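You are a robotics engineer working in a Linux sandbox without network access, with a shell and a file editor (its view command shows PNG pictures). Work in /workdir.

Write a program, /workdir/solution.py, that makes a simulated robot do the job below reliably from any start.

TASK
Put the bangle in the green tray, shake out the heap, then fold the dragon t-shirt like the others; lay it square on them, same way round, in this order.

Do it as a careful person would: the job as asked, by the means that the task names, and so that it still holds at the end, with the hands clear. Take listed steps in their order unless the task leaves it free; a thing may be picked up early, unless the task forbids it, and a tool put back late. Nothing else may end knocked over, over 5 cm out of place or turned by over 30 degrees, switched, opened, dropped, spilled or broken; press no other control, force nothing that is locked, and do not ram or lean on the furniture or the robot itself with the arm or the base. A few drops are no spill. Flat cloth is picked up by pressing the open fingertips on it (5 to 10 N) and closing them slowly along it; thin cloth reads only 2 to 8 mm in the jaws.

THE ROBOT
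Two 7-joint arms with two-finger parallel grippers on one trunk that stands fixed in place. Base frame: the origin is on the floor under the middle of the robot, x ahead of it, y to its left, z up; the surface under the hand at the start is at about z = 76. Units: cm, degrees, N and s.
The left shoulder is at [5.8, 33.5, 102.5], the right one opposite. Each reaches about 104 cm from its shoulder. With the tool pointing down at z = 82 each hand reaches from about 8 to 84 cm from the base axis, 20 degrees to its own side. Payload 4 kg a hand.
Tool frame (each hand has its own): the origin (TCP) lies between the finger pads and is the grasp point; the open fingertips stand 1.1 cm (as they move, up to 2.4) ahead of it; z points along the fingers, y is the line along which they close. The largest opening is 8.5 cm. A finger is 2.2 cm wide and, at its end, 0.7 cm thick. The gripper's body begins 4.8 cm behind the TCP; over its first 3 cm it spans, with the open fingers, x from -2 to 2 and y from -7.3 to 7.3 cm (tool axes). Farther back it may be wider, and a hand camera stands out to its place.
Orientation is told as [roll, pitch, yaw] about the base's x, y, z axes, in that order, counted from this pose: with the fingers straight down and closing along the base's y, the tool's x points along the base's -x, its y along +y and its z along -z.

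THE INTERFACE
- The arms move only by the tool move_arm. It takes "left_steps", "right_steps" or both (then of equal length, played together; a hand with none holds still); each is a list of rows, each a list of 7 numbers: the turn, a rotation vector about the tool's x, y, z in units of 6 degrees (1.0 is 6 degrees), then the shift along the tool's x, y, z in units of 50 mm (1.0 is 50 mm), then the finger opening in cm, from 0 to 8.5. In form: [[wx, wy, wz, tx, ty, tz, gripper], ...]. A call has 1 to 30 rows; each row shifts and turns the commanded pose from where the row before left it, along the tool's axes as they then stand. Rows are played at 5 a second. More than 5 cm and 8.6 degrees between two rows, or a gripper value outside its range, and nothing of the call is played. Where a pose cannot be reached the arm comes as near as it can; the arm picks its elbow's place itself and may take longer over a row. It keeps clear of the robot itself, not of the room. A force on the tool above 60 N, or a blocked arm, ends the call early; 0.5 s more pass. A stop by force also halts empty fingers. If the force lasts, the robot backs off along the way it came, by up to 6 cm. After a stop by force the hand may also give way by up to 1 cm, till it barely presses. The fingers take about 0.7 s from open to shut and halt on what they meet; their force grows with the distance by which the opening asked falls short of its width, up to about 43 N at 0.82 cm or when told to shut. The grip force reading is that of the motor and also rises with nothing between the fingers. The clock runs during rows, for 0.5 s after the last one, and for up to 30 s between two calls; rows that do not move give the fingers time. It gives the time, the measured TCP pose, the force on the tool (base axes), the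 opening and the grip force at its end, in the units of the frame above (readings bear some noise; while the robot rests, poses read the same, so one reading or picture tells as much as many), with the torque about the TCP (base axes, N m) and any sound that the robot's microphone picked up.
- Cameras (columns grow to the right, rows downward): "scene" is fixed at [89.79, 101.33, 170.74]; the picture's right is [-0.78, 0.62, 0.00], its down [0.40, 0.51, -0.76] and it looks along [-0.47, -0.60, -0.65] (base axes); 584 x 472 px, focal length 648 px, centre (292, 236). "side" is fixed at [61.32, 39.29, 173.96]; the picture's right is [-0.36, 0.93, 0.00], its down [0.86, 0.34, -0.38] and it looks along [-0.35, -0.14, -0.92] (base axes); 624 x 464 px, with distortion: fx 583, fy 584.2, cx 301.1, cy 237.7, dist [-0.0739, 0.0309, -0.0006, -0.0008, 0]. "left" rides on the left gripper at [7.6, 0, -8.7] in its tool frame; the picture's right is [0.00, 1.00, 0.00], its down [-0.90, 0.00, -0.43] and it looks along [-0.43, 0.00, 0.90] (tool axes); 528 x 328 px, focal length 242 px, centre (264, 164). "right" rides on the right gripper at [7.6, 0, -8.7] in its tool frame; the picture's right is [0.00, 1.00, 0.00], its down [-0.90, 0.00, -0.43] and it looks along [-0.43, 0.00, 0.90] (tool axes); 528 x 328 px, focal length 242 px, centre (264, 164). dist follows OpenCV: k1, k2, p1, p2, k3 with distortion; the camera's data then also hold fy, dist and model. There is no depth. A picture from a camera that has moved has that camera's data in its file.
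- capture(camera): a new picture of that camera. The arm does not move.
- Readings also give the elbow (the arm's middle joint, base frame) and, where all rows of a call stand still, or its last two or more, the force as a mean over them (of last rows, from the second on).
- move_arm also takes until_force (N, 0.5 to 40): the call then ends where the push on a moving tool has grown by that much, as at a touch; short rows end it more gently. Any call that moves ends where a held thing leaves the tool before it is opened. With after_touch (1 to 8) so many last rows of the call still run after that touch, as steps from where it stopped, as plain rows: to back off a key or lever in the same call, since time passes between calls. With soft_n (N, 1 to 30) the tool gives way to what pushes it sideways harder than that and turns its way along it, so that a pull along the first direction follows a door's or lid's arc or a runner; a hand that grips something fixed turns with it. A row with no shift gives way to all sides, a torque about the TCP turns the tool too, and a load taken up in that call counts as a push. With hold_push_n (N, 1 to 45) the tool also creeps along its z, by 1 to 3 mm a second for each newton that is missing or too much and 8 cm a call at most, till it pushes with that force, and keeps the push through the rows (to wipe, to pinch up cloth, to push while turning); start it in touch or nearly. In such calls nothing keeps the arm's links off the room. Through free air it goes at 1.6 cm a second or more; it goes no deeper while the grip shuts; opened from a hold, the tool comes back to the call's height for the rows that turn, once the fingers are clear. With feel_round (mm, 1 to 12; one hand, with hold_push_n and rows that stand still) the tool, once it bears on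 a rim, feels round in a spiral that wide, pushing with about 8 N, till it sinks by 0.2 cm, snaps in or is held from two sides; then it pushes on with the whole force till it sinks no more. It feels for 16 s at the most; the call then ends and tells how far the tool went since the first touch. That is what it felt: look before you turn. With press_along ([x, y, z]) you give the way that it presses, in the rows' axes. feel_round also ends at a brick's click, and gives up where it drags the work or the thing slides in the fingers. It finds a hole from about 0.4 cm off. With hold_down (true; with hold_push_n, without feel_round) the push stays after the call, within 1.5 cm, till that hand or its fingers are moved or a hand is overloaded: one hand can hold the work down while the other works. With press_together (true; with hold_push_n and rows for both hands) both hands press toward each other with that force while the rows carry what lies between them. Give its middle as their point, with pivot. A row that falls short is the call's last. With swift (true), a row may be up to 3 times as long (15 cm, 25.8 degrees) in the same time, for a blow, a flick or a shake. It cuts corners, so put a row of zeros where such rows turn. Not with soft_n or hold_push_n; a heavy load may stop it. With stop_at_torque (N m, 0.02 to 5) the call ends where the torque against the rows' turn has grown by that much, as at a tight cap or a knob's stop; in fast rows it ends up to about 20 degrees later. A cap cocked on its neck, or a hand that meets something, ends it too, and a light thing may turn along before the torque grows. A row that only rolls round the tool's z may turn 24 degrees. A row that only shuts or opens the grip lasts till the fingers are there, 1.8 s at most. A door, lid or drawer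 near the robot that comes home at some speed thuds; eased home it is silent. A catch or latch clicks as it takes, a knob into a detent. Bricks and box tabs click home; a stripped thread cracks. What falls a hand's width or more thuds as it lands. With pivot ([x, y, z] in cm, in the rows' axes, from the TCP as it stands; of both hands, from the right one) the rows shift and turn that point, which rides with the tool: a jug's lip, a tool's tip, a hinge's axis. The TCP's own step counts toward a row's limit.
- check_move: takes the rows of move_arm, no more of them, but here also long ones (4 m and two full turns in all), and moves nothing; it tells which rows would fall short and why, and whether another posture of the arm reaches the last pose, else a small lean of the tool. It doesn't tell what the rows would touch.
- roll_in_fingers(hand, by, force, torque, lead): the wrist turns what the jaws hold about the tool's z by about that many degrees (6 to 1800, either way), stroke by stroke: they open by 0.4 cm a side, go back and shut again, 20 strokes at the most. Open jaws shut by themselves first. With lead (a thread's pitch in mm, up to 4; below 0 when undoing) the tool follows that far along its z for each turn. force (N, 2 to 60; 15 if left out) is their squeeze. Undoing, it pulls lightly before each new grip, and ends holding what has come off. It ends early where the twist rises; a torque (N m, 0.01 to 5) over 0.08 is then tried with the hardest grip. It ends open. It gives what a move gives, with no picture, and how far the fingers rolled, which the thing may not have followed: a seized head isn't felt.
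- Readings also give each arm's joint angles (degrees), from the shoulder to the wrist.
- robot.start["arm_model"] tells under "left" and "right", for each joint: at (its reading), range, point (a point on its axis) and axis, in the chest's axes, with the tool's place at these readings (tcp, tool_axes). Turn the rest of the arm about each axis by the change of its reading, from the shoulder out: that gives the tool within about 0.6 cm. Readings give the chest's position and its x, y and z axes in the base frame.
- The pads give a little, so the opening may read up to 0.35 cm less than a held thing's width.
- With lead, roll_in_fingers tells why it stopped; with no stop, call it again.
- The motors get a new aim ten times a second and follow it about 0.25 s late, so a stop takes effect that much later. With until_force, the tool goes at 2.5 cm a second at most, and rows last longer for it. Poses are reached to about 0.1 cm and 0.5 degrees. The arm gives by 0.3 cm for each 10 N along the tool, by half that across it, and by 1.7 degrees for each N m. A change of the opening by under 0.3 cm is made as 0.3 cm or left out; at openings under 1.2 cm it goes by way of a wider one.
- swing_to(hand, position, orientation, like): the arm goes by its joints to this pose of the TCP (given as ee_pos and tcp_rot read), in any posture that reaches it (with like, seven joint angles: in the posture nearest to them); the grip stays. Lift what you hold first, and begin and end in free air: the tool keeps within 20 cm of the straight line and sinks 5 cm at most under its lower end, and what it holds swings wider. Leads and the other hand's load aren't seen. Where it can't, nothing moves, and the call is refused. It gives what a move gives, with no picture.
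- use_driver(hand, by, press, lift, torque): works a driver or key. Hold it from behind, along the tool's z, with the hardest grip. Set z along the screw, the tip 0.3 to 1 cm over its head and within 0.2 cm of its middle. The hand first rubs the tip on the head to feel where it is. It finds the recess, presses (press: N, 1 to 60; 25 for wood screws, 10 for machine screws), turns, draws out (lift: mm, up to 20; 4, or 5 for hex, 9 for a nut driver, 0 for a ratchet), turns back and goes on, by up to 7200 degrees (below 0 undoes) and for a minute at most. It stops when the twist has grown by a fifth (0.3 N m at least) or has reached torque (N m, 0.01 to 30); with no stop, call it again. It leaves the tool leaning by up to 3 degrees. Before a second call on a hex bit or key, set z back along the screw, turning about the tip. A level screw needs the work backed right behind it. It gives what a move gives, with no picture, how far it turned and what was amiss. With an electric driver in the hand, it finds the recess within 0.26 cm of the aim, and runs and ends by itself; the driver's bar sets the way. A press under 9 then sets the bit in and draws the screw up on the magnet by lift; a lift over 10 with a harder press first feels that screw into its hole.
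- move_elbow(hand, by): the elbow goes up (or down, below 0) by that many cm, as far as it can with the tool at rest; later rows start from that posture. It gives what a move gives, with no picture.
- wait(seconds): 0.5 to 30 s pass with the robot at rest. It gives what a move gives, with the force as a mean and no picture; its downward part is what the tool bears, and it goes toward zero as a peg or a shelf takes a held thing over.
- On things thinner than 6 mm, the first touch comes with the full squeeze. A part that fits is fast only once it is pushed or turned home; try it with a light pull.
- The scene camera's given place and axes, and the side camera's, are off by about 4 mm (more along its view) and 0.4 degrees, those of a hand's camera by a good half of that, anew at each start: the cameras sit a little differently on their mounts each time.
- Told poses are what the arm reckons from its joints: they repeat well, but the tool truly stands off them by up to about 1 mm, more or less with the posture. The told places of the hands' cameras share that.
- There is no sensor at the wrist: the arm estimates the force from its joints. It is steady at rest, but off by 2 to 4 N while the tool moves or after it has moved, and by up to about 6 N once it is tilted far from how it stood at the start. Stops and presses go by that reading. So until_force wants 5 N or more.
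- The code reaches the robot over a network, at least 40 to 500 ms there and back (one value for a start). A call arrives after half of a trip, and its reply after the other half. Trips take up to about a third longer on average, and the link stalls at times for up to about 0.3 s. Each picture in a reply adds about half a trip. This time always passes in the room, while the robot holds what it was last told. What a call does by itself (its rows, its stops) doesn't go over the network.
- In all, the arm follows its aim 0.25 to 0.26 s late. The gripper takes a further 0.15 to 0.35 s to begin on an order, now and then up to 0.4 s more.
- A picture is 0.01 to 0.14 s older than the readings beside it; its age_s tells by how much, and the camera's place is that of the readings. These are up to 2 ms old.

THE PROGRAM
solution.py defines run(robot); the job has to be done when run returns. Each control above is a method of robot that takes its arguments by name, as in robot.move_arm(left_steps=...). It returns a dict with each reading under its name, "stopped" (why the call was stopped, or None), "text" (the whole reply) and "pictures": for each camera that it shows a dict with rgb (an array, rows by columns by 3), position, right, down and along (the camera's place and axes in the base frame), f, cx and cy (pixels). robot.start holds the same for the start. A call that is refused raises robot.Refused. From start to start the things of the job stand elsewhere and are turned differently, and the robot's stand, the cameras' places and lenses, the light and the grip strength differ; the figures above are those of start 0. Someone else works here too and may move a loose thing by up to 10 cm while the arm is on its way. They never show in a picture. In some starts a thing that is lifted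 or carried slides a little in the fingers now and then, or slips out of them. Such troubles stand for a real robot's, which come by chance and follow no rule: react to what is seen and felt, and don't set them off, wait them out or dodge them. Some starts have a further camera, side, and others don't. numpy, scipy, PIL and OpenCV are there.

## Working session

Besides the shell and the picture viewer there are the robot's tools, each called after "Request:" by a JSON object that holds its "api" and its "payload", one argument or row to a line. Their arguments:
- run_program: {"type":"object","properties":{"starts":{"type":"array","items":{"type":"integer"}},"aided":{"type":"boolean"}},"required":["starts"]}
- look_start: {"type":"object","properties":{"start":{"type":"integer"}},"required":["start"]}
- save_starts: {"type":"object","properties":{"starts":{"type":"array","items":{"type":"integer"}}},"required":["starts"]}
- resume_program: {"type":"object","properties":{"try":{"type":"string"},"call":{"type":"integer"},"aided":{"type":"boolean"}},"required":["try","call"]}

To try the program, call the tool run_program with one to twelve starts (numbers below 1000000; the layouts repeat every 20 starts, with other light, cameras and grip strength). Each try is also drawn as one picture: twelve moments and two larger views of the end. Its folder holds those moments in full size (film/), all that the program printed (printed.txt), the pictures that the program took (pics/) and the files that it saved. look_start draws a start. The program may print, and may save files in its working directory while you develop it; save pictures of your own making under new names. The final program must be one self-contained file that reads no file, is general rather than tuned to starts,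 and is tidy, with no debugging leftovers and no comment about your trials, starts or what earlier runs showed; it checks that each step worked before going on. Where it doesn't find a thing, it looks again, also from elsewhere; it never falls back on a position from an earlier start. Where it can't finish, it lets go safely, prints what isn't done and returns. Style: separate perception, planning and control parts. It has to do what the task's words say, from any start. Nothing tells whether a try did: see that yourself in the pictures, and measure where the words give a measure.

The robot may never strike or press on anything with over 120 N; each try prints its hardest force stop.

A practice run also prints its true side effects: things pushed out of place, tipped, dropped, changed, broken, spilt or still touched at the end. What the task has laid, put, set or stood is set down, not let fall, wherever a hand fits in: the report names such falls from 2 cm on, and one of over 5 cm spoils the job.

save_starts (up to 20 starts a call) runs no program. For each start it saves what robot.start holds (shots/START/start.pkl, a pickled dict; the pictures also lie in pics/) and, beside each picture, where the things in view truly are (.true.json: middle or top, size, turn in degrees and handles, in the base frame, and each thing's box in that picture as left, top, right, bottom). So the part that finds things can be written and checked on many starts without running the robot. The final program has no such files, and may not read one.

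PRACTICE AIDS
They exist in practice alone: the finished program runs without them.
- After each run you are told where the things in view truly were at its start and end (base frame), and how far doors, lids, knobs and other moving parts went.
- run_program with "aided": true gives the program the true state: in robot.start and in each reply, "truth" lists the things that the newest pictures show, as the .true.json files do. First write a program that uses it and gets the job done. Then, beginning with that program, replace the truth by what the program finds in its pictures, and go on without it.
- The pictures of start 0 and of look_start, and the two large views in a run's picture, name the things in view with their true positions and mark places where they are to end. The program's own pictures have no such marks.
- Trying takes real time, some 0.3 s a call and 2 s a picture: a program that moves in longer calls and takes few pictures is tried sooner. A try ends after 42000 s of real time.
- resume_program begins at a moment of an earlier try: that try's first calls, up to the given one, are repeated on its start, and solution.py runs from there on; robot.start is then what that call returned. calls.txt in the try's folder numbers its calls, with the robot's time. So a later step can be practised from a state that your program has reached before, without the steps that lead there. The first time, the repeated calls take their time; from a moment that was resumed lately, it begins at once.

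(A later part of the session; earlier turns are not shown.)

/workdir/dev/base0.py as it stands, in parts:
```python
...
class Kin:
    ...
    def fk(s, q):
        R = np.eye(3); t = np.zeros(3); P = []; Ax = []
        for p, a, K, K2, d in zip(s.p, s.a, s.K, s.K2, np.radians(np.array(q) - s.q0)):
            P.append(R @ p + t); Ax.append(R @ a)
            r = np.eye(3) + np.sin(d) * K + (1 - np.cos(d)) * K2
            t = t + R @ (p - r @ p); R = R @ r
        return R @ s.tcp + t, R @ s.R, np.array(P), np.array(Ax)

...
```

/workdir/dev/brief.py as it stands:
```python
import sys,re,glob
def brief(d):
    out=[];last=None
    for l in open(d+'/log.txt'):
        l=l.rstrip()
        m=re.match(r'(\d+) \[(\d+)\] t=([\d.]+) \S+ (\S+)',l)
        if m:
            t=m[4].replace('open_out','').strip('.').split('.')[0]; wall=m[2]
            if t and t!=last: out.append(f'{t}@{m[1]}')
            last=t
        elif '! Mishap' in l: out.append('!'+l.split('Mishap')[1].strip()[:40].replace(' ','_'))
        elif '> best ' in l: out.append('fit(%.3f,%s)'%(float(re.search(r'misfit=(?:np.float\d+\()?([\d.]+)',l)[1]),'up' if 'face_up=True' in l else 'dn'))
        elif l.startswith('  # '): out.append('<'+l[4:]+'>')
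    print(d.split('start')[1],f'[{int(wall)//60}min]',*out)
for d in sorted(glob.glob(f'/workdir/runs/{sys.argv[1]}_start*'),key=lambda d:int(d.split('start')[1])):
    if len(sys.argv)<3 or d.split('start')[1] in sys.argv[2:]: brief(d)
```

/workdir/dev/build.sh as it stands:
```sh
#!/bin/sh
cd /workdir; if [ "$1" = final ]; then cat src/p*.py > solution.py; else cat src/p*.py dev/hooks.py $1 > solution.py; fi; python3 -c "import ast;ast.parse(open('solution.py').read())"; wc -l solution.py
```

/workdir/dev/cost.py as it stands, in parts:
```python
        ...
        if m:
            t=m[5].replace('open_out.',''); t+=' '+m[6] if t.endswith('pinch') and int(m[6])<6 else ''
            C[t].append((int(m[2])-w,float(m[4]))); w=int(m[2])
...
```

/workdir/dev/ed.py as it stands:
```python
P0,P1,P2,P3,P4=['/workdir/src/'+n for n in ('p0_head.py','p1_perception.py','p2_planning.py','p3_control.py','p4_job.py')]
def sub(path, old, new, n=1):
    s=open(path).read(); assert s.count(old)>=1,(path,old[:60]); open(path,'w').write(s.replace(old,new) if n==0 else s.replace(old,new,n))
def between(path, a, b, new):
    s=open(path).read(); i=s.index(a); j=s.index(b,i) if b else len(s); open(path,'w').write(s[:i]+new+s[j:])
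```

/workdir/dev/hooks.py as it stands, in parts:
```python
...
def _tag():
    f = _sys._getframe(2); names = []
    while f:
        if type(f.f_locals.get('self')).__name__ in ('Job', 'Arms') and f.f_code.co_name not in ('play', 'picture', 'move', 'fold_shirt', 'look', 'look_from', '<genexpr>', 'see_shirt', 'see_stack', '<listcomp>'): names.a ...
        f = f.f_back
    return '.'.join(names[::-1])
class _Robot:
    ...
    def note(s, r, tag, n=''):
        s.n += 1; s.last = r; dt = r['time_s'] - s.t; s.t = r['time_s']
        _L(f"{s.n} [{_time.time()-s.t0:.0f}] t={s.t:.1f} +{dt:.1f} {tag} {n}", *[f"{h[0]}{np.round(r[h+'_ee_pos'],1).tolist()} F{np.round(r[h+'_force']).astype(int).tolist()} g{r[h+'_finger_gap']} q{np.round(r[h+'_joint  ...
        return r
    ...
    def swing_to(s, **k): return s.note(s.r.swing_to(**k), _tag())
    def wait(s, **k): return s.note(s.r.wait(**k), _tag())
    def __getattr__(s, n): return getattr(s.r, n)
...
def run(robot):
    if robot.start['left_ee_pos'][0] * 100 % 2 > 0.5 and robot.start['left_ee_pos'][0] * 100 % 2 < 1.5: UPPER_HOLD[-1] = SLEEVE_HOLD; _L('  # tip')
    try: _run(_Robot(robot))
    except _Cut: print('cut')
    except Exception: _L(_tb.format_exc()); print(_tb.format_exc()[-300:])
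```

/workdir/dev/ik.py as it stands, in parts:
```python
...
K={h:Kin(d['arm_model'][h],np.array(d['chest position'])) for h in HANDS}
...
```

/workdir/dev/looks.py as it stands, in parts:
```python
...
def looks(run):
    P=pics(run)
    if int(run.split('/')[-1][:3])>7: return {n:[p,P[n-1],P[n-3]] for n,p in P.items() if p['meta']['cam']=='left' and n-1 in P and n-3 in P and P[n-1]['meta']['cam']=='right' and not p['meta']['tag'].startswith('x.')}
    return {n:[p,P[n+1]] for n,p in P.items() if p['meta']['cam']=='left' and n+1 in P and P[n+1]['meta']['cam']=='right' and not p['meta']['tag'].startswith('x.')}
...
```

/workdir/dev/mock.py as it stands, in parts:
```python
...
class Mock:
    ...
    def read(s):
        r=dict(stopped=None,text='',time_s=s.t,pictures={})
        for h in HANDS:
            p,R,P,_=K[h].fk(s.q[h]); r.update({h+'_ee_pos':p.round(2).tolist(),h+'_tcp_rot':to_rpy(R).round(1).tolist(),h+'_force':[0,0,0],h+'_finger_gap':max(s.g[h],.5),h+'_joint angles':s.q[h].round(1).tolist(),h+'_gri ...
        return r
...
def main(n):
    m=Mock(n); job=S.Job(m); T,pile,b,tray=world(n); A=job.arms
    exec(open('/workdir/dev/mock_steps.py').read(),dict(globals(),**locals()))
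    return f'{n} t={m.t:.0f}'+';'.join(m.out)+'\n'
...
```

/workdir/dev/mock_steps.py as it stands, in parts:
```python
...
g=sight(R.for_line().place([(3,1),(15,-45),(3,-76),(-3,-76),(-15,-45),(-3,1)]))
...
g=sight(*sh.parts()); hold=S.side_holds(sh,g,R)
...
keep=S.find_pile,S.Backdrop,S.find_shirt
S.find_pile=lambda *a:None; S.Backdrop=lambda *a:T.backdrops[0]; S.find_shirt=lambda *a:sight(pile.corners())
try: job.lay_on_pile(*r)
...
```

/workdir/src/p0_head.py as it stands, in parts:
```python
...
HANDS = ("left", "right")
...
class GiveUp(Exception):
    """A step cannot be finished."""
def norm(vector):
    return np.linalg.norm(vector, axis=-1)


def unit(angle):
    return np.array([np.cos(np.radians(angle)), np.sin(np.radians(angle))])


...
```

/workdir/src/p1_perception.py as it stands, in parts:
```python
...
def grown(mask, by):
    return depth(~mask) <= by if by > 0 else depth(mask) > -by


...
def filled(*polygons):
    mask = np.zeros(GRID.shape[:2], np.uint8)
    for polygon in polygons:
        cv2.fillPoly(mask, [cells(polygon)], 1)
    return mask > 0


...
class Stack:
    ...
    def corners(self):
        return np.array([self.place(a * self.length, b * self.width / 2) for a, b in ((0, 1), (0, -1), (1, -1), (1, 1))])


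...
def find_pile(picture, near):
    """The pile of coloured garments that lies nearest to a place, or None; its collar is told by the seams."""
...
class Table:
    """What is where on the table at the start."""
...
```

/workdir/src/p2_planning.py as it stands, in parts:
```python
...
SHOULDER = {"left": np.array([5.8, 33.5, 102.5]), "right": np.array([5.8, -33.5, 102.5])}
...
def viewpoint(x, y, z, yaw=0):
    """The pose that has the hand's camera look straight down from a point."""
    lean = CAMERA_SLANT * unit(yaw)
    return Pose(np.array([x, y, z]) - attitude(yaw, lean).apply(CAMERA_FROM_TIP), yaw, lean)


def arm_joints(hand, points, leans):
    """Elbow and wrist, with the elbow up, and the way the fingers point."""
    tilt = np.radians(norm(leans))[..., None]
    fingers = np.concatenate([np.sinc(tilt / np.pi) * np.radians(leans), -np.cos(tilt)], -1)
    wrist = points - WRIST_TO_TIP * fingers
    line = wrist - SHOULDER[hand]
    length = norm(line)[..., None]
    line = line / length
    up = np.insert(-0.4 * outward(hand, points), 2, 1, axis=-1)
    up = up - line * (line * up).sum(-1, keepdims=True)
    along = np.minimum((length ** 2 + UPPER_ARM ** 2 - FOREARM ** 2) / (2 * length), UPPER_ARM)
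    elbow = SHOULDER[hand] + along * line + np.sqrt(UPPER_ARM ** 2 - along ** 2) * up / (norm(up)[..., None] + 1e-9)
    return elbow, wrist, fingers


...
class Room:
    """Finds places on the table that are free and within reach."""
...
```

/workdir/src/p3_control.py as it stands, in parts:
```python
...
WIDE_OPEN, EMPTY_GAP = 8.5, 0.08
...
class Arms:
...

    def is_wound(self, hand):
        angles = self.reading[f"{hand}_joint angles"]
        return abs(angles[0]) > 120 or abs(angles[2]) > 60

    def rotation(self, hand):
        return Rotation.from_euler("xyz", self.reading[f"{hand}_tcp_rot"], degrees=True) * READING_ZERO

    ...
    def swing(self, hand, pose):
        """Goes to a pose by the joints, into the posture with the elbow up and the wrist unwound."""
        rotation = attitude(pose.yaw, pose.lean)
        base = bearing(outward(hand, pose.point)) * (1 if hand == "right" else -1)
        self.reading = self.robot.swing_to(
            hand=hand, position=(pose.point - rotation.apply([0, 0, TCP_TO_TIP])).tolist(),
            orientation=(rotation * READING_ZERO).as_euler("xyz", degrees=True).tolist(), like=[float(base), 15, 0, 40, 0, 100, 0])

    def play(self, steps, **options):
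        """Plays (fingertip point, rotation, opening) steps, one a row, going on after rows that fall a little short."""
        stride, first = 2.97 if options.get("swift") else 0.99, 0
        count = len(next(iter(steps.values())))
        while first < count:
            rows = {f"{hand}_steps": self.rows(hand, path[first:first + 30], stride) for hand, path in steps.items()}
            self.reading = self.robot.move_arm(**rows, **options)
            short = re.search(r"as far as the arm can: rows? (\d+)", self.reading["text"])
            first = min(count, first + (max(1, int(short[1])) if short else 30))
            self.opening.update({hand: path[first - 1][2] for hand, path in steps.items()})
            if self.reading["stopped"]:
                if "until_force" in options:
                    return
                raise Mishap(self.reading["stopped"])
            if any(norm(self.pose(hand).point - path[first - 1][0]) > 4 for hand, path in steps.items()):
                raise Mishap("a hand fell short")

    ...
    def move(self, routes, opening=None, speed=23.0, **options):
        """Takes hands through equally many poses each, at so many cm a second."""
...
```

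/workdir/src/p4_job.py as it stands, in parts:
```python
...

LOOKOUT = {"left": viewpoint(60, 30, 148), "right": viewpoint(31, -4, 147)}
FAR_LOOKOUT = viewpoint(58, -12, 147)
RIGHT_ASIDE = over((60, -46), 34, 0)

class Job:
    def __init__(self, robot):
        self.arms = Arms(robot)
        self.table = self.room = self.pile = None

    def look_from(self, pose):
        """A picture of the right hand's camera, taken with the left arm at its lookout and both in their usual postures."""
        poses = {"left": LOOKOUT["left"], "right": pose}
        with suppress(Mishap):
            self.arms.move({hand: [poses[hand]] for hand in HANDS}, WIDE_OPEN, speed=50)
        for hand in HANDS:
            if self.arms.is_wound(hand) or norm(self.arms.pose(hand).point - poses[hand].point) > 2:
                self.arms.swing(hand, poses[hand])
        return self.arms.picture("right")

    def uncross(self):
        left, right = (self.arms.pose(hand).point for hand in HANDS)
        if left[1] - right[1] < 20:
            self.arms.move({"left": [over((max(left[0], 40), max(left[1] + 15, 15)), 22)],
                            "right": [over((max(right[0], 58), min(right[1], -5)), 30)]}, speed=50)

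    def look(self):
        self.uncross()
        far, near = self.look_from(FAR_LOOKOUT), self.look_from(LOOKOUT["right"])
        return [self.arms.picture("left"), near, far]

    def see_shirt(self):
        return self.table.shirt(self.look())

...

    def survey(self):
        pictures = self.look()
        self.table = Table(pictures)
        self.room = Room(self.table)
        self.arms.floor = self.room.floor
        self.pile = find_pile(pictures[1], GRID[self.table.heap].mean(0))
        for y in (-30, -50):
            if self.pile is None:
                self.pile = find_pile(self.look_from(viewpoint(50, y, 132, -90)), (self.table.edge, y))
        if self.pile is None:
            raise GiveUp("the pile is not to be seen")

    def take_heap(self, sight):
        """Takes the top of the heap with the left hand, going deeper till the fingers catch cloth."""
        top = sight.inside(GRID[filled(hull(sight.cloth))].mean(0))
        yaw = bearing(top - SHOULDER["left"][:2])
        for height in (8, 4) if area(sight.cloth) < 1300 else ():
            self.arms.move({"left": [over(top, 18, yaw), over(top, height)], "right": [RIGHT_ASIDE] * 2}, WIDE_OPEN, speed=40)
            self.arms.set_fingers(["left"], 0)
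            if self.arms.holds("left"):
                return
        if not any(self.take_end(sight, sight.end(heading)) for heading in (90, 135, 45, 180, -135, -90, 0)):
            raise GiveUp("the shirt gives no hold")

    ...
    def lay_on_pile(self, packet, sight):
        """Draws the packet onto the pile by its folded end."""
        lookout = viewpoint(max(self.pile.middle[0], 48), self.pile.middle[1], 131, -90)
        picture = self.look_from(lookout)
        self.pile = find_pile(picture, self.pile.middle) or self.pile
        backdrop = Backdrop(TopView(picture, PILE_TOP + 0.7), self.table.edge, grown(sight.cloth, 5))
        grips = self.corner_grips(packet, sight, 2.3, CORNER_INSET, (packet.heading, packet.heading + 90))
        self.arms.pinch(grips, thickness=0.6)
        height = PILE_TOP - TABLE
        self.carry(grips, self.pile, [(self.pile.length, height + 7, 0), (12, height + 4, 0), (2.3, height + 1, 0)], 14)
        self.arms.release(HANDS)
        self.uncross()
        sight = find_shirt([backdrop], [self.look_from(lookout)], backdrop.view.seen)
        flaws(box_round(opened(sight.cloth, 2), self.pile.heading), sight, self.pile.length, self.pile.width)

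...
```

```bash
cd /workdir; for s in 0 12; do grep -v cap runs/009_start$s/log.txt | tail -12 | grep -o '^[0-9]* \|q\[[^]]*\]' | tr '\n' ' ' | sed 's/ \([0-9][0-9]*\)  /\n\1 /g'; echo; done; grep -v cap runs/007_start5/log.txt | awk '{print $1,$5,$(NF-4),$NF}' | sed 's/open_out\.//' | sed -n '28,62p' | grep 'q\[' | awk 'NR%2'; python3 -c "
import sys; sys.path.insert(0,'dev')
from ik import *
for h in HANDS: print(K[h].lo,K[h].hi)
for q in ([89,8,22,44,23,117,-54],[45,22,39,29,-9,103,-17],[104,-33,66,67,40,118,-20],[0,0,0,0,0,0,0]): print(K['right'].fk(np.array(q,float))[2][[1,3,5]].round().tolist())"
```

```text
25  q[9,16,8,33,-2,102,-2] q[44,22,37,28,-8,104,-18]
27 q[8,17,8,32,-2,102,-2] q[98,-1,22,56,29,107,-64]    
30 q[8,17,8,31,-2,103,-2] q[46,22,41,28,-12,104,-16]
32 q[8,17,8,31,-2,103,-2] q[101,0,24,56,30,107,-64]
35 q[27,32,-4,100,2,48,-2] q[6,41,57,42,-36,109,31]
36 q[27,32,-4,100,2,48,-2] q[6,41,57,42,-36,109,31]
37 q[-58,70,18,26,-19,66,97] q[6,41,57,42,-35,109,31]
38 q[-58,66,18,25,-18,69,97] q[6,41,57,42,-35,109,31]
39 q[14,17,21,32,-9,102,1] q[53,24,65,29,-26,105,-12]
40 q[14,14,21,28,-9,100,0] q[59,19,66,30,-23,98,-13] 
27  q[6,16,3,33,1,102,-3] q[44,22,36,28,-9,104,-17]
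29 q[6,16,3,32,1,102,-3] q[98,-1,21,57,30,107,-64]    
32 q[6,17,3,30,0,104,-3] q[46,22,41,27,-11,104,-16]
34 q[5,17,3,31,0,103,-2] q[100,-1,23,57,29,107,-63]
37 q[16,45,-2,73,2,61,-1] q[5,41,55,42,-34,108,30]
38 q[16,45,-2,74,2,61,-1] q[5,41,55,42,-34,108,30]
39 q[-61,71,4,25,-4,65,80] q[5,41,55,42,-34,108,30]
40 q[-61,67,4,23,-4,69,80] q[5,41,55,42,-34,108,30]
41 q[5,16,1,32,2,102,-3] q[53,25,66,29,-28,106,-11]
42 q[5,14,1,29,2,99,-3] q[57,20,66,28,-26,100,-12] 
[-175. -126. -175.    2. -175. -117. -175.] [175. 126. 175. 145. 175. 117. 175.]
[-175. -126. -175.    2. -175. -117. -175.] [175. 126. 175. 145. 175. 117. 175.]
[[7.0, -33.0, 102.0], [7.0, -27.0, 144.0], [15.0, -4.0, 164.0]]
[[6.0, -33.0, 102.0], [18.0, -22.0, 141.0], [40.0, -13.0, 162.0]]
[[7.0, -33.0, 102.0], [12.0, -55.0, 138.0], [37.0, -45.0, 155.0]]
[[6.0, -34.0, 102.0], [6.0, -34.0, 145.0], [6.0, -33.0, 176.0]]awk: cmd. line:1: (FILENAME=- FNR=14) fatal: attempt to access field -2
```

```bash
cd /workdir
python3 - <<'E'
import sys; sys.path.insert(0,'dev')
from ed import *
between(P4,"LOOKOUT = {","RIGHT_ASIDE",'LOOKOUT = {"left": viewpoint(60, 36, 148), "right": viewpoint(56, -7, 145)}\n')
between(P4,"    def look_from(self, pose):","    def uncross",'''    def look_from(self, pose):
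        """A picture of the right hand's camera, taken with the left arm at its lookout."""
        poses = {"left": LOOKOUT["left"], "right": pose}
        with suppress(Mishap):
            self.uncross()
            self.arms.move({hand: [poses[hand]] for hand in HANDS}, WIDE_OPEN, speed=50)
        for hand in HANDS:
            if norm(self.arms.pose(hand).point - poses[hand].point) > 2:
                self.arms.swing(hand, poses[hand])
            self.arms.raise_elbow(hand)
        return self.arms.picture("right")

''')
between(P4,"    def look(self):","    def see_shirt",'''    def look(self):
        right = self.look_from(LOOKOUT["right"])
        return [self.arms.picture("left"), right]

''')
between(P3,"    def is_wound(","    def rotation(","")
sub(P3,"    def play(",'''    def raise_elbow(self, hand):
        """Brings an elbow back up that has wandered to the side."""
        if abs(self.reading[f"{hand}_joint angles"][2]) > 45:
            with suppress(self.robot.Refused):
                self.reading = self.robot.move_elbow(hand=hand, by=15)

    def play(''')
between(P4,"    def survey(","    def take_heap",'''    def survey(self):
        self.table = Table(self.look())
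        self.measure_pile(np.array([self.table.edge + 18, -40]))
        self.table.taken |= grown(filled(self.pile.corners(), self.tray), 1)
        self.room = Room(self.table)
        self.arms.floor = self.room.floor

    def measure_pile(self, near):
        """Finds the pile and looks at it from straight above; gives that pose and its picture."""
        elsewhere = [near + step for step in ((12, 0), (0, 20), (0, -15))]
        for _ in range(6):
            pose = pile_lookout(near)
            picture = self.look_from(pose)
            self.pile = find_pile(picture, near)
            if self.pile and np.all(np.abs(self.pile.middle - near) < (2, 12)):
                return pose, picture
            if not self.pile and not elsewhere:
                break
            near = self.pile.middle if self.pile else elsewhere.pop(0)
        raise GiveUp("the pile is not to be seen")

''')
between(P4,"        lookout = viewpoint(max","        backdrop = Backdrop","        lookout, picture = self.measure_pile(self.pile.middle)\n")
sub(P4,"        self.uncross()\n        sight = find_shirt","        sight = find_shirt")
sub(P4,"self.table = self.room = self.pile = None","self.tray = self.table = self.room = self.pile = None")
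sub(P4,"< 2.3:\n                return","< 2.3:\n                self.tray = tray\n                return")
sub(P2,"def arm_joints(",'''def pile_lookout(place):
    """The right hand's viewpoint over a place, turned so that the wrist is neither too near its shoulder nor too far."""
    poses = [viewpoint(*place, 134, yaw) for yaw in (90, -90)]
    return min(poses, key=lambda pose: abs(norm(place - 17 * unit(pose.yaw) - SHOULDER["right"][:2]) - 46))


def arm_joints(''')
H='dev/hooks.py'
sub(H,"    def wait(s","    def move_elbow(s, **k): return s.note(s.r.move_elbow(**k), _tag())\n    def wait(s")
sub('dev/looks.py',"    if int(run.split('/')[-1][:3])>7:","    if int(run.split('/')[-1][:3])>9: return {n:[p,P[n-1]] for n,p in P.items() if p['meta']['cam']=='left' and n-1 in P and P[n-1]['meta']['cam']=='right' and not p['meta']['tag'].startswith('x.')}\n    if int(run.split('/')[-1][:3])>7:")
sub('dev/mock.py',"    def wait(s","    def move_elbow(s,hand,by): return s.read()\n    def wait(s")
sub('dev/mock_steps.py',"S.find_pile=lambda *a:None","S.find_pile=lambda *a:pile")
E
python3 dev/mock.py 0 12 18 | sed 's/, /,/g; s/  / /g; s/ row.*//' | cut -c1-200; dev/build.sh dev/dry.py
cat > dev/trouble.sh <<'E'
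#!/bin/sh
cd /workdir; grep 'reach\|stopped\|swing\|clear\|elbow' runs/$1*/log.txt | grep -v 'put_bangle_away.swing\|stretch' | sed 's/runs...._start//; s/.log.txt//; s/ F\[[^]]*\] g[0-9.]*//g; s/ \[[0-9]*\] t=[0-9.]*//; s/out of reach, approached as far as the arm can: //; s/(1 is at the shoulder)//; s/\.[0-9]\([],]\)/\1/g; s/open_out\.//' | cut -c1-${W:-230}
E
chmod +x dev/trouble.sh
```

```text
0 t=201 head -103 tilts [45,39]
12 t=203 head -89 tilts [33,47]
18 t=203 head -83 tilts [29,45]; SHORT lay_on_pile.carry (1.2,'l',19,20,[43,-64,82],[69,100,6,2,-2,-1,15])

1370 solution.py
```

Request:
{"api": "run_program", "payload": {
  "starts": [1,6,12,18],
  "aided": true
}}

```text
start 1: the program ran to its end; ended at 315 s after 169 calls; force stops 0; side effects: none; picture: runs/010_start1/film.png
truly, at the start (base frame, cm): bangle middle [39.7, 31.4, 77.1], turned -147.0 degrees; bangle tray top [42.3, 47.5, 76.5], turned -78.0 degrees; dragon t-shirt middle [44.7, -1.3, 80.3], its own corners (two of the hem, then the upper outer ends) [[51.8, -10.5, 76.2], [49.4, -4.5, 76.1], [54.8, 7.0, 77.1], [52.4, -1.7, 76.1]], the middle of its top edge [42.1, 5.9, 78.3], 13% lying open; green tray middle [42.3, 47.5, 77.2], turned -78.0 degrees
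truly, at the end (base frame, cm): bangle middle [42.1, 47.3, 77.6], turned -151.0 degrees; bangle tray top [42.3, 47.5, 76.5], turned -78.0 degrees; dragon t-shirt middle [43.4, 102.1, 79.9], its own corners (two of the hem, then the upper outer ends) [[48.0, 95.5, 76.5], [45.6, 97.5, 77.2], [35.3, 112.9, 76.6], [50.0, 90.3, 76.1]], the middle of its top edge [42.4, 105.4, 80.8], 12% lying open; green tray middle [42.3, 47.5, 77.2], turned -78.0 degrees; laptop lid middle [86.8, -42.3, 88.0], turned to 110.1 degrees (shut 0.0, open 125.0)
truly, parts that move: laptop lid turns from 0 (shut) to 125 (open) degrees: 110.1 at the start, 110.1 to 110.1 on the way, 110.1 at the end; lint roller's sticky roll turns from 0 (shut) to 360 (open) degrees: 0 at the start, 0 to 0 on the way, 0 at the end
Not done (stopped in row 21 (left hand): the arm was blocked; the commanded pose is now the measured one): the t-shirt is not folded on the pile

start 6: the program ran to its end; ended at 93 s after 45 calls; force stops 0; side effects: none; picture: runs/010_start6/film.png
truly, at the start (base frame, cm): bangle middle [43.0, 24.1, 77.1], turned -15.0 degrees; bangle tray top [34.7, 47.1, 76.5], turned -113.0 degrees; dragon t-shirt middle [44.6, -0.1, 80.1], its own corners (two of the hem, then the upper outer ends) [[43.5, 14.1, 76.2], [46.3, 0.5, 76.1], [34.3, 4.9, 76.3], [49.2, 9.3, 76.1]], the middle of its top edge [49.1, -13.4, 76.9], 13% lying open; green tray middle [34.7, 47.1, 77.2], turned -113.0 degrees
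truly, at the end (base frame, cm): bangle middle [34.7, 47.4, 77.6], turned -15.0 degrees; bangle tray top [34.7, 47.1, 76.5], turned -113.0 degrees; dragon t-shirt middle [43.9, 104.9, 79.4], its own corners (two of the hem, then the upper outer ends) [[34.2, 104.9, 76.1], [42.0, 98.9, 78.1], [40.2, 104.6, 76.6], [36.2, 111.2, 76.1]], the middle of its top edge [49.6, 97.8, 76.2], 14% lying open; folded orange t-shirt middle [39.4, -42.7, 78.9], turned 0.0 degrees; folded green t-shirt middle [39.7, -41.8, 76.9], turned -1.0 degrees; laptop middle [72.3, -45.4, 76.8], turned -78.0 degrees; laptop lid middle [86.8, -42.3, 88.0], turned to 110.1 degrees (shut 0.0, open 125.0)
truly, parts that move: laptop lid turns from 0 (shut) to 125 (open) degrees: 110.1 at the start, 110.1 to 110.1 on the way, 110.1 at the end
Not done (stopped in row 4 (left hand): the held thing left the tool; the commanded pose is now the measured one): the t-shirt is not folded on the pile

start 12: the program ran to its end; ended at 354 s after 179 calls; force stops 0; side effects: none; picture: runs/010_start12/film.png
truly, at the start (base frame, cm): bangle middle [55.9, 40.8, 77.1], turned -77.0 degrees; bangle tray top [54.0, 60.3, 76.5], turned -76.0 degrees; dragon t-shirt middle [59.7, 15.2, 80.1], its own corners (two of the hem, then the upper outer ends) [[70.4, 24.6, 76.2], [61.2, 14.3, 76.1], [57.5, 26.5, 76.3], [70.0, 17.1, 76.1]], the middle of its top edge [51.7, 3.7, 76.9], 13% lying open; folded orange t-shirt middle [54.8, -30.3, 78.9], turned 1.0 degrees
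truly, at the end (base frame, cm): bangle middle [53.6, 60.4, 77.6], turned -78.0 degrees; bangle tray top [54.0, 60.3, 76.5], turned -76.0 degrees; dragon t-shirt middle [42.5, 103.6, 79.3], its own corners (two of the hem, then the upper outer ends) [[39.5, 111.2, 79.5], [34.3, 101.5, 74.2], [36.1, 94.5, 75.4], [42.0, 115.2, 76.1]], the middle of its top edge [42.4, 101.9, 76.3], 14% lying open
truly, parts that move: laptop lid turns from 0 (shut) to 125 (open) degrees: 110.1 at the start, 110.1 to 110.1 on the way, 110.1 at the end

start 18: the program ran to its end; ended at 99 s after 46 calls; force stops 0; side effects: none; picture: runs/010_start18/film.png
truly, at the start (base frame, cm): bangle middle [58.4, 25.7, 77.1], turned 75.0 degrees; bangle tray top [50.1, 43.4, 76.5], turned -77.0 degrees; dragon t-shirt middle [59.0, -5.9, 80.3], its own corners (two of the hem, then the upper outer ends) [[59.7, -17.5, 76.2], [61.1, -11.2, 76.1], [72.0, -4.7, 77.1], [65.2, -10.6, 76.1]], the middle of its top edge [60.9, 1.5, 78.3], 13% lying open; green tray middle [50.1, 43.4, 77.2], turned -77.0 degrees
truly, at the end (base frame, cm): bangle middle [49.5, 43.5, 77.6], turned 71.0 degrees; bangle tray top [50.1, 43.4, 76.5], turned -77.0 degrees; dragon t-shirt middle [41.1, 103.2, 79.0], its own corners (two of the hem, then the upper outer ends) [[42.4, 94.5, 76.3], [39.0, 96.2, 76.8], [36.6, 116.7, 74.0], [43.1, 95.6, 78.2]], the middle of its top edge [49.5, 107.8, 77.8], 12% lying open; green tray middle [50.1, 43.4, 77.2], turned -77.0 degrees
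Not done (stopped in row 3 (left hand): the held thing left the tool; the commanded pose is now the measured one): the t-shirt is not folded on the pile
```

```bash
cd /workdir; python3 dev/brief.py 010; dev/trouble.sh 010 | head -24
```

```text
1 [13min] put_bangle_away@1 survey@25 take_heap@34 release@37 take_end@41 draw_out@45 spread@52 take_end@64 draw_out@68 lay_by_side@75 fold_sides@105 fold_across@139 lay_on_pile@158 !stopped_in_row_21_(left_hand):_the_arm_w put_down@168
6 [7min] put_bangle_away@1 survey@25 take_heap@34 release@37 take_end@41 !stopped_in_row_4_(left_hand):_the_held_t put_down@45
12 [13min] put_bangle_away@1 survey@29 take_heap@37 release@40 take_end@44 draw_out@48 spread@55 take_end@67 draw_out@71 lay_by_side@78 fold_sides@108 fold_across@142 lay_on_pile@161
18 [7min] <tip> put_bangle_away@1 survey@25 take_heap@33 release@36 take_end@40 draw_out@44 !stopped_in_row_3_(left_hand):_the_held_t put_down@45
1:29 +1.2 survey.measure_pile.raise_elbow  l[56,36,136] q[-9,17,-10,32,3,102,2] r[39,-43,122] q[-83,13,-60,70,-14,103,110]  right hand row 1
1:159 +0.8 lay_on_pile.measure_pile.raise_elbow  l[56,36,136] q[3,17,17,32,-11,103,7] r[38,-49,122] q[-80,13,-46,67,-14,103,121]  right hand row 1
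1:164 +7.2 lay_on_pile.carry 23 l[27,-51,90] q[53,96,-54,65,36,-66,48] r[51,-52,86] q[-6,38,28,92,-21,56,43] stopped in row 21 (left hand): the arm was blocked; the commanded pose is now the measured one left hand row 21 (row 21: 
1:  ! Mishap stopped in row 21 (left hand): the arm was blocked; the commanded pose is now the measured one
18:44 +1.4 draw_out 13 l[48,-18,88] q[45,59,-18,43,15,80,47] r[59,-45,112] q[-9,36,12,41,-7,104,17] stopped in row 3 (left hand): the held thing left the tool; the commanded pose is now the measured one stopped in row 3 (left hand
18:  ! Mishap stopped in row 3 (left hand): the held thing left the tool; the commanded pose is now the measured one
6:29 +2.4 survey.measure_pile.raise_elbow  l[56,36,136] q[-14,17,-19,32,7,102,0] r[39,-43,122] q[-62,9,-30,69,-21,106,116]  right hand row 1
6:44 +1.9 take_end.pinch 5 l[52,-10,78] q[38,60,-11,58,11,63,63] r[59,-46,112] q[-7,36,18,41,-11,104,19] stopped in row 4 (left hand): the held thing left the tool; the commanded pose is now the measured one stopped in row 4 (left
6:  ! Mishap stopped in row 4 (left hand): the held thing left the tool; the commanded pose is now the measured one
```

```bash
cd /workdir && wc -l src/*.py dev/*.py
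```

```text
    44 src/p0_head.py
   419 src/p1_perception.py
   342 src/p2_planning.py
   169 src/p3_control.py
   316 src/p4_job.py
    98 dev/base0.py
    16 dev/brief.py
    11 dev/chroma.py
    10 dev/cost.py
    25 dev/dry.py
    20 dev/e1.py
    26 dev/e2.py
   127 dev/e3.py
    76 dev/e4.py
     5 dev/ed.py
    22 dev/gridv.py
    55 dev/hooks.py
    36 dev/ik.py
    17 dev/kin.py
    28 dev/looks.py
    62 dev/mock.py
    27 dev/mock_steps.py
    16 dev/mont.py
    26 dev/ortho.py
    18 dev/t_dec.py
    16 dev/t_fit4.py
    13 dev/t_fold.py
    13 dev/t_hang.py
     5 dev/t_pile.py
    11 dev/t_pile2.py
    14 dev/t_plan.py
    13 dev/t_survey.py
    14 dev/view.py
  2110 total
```

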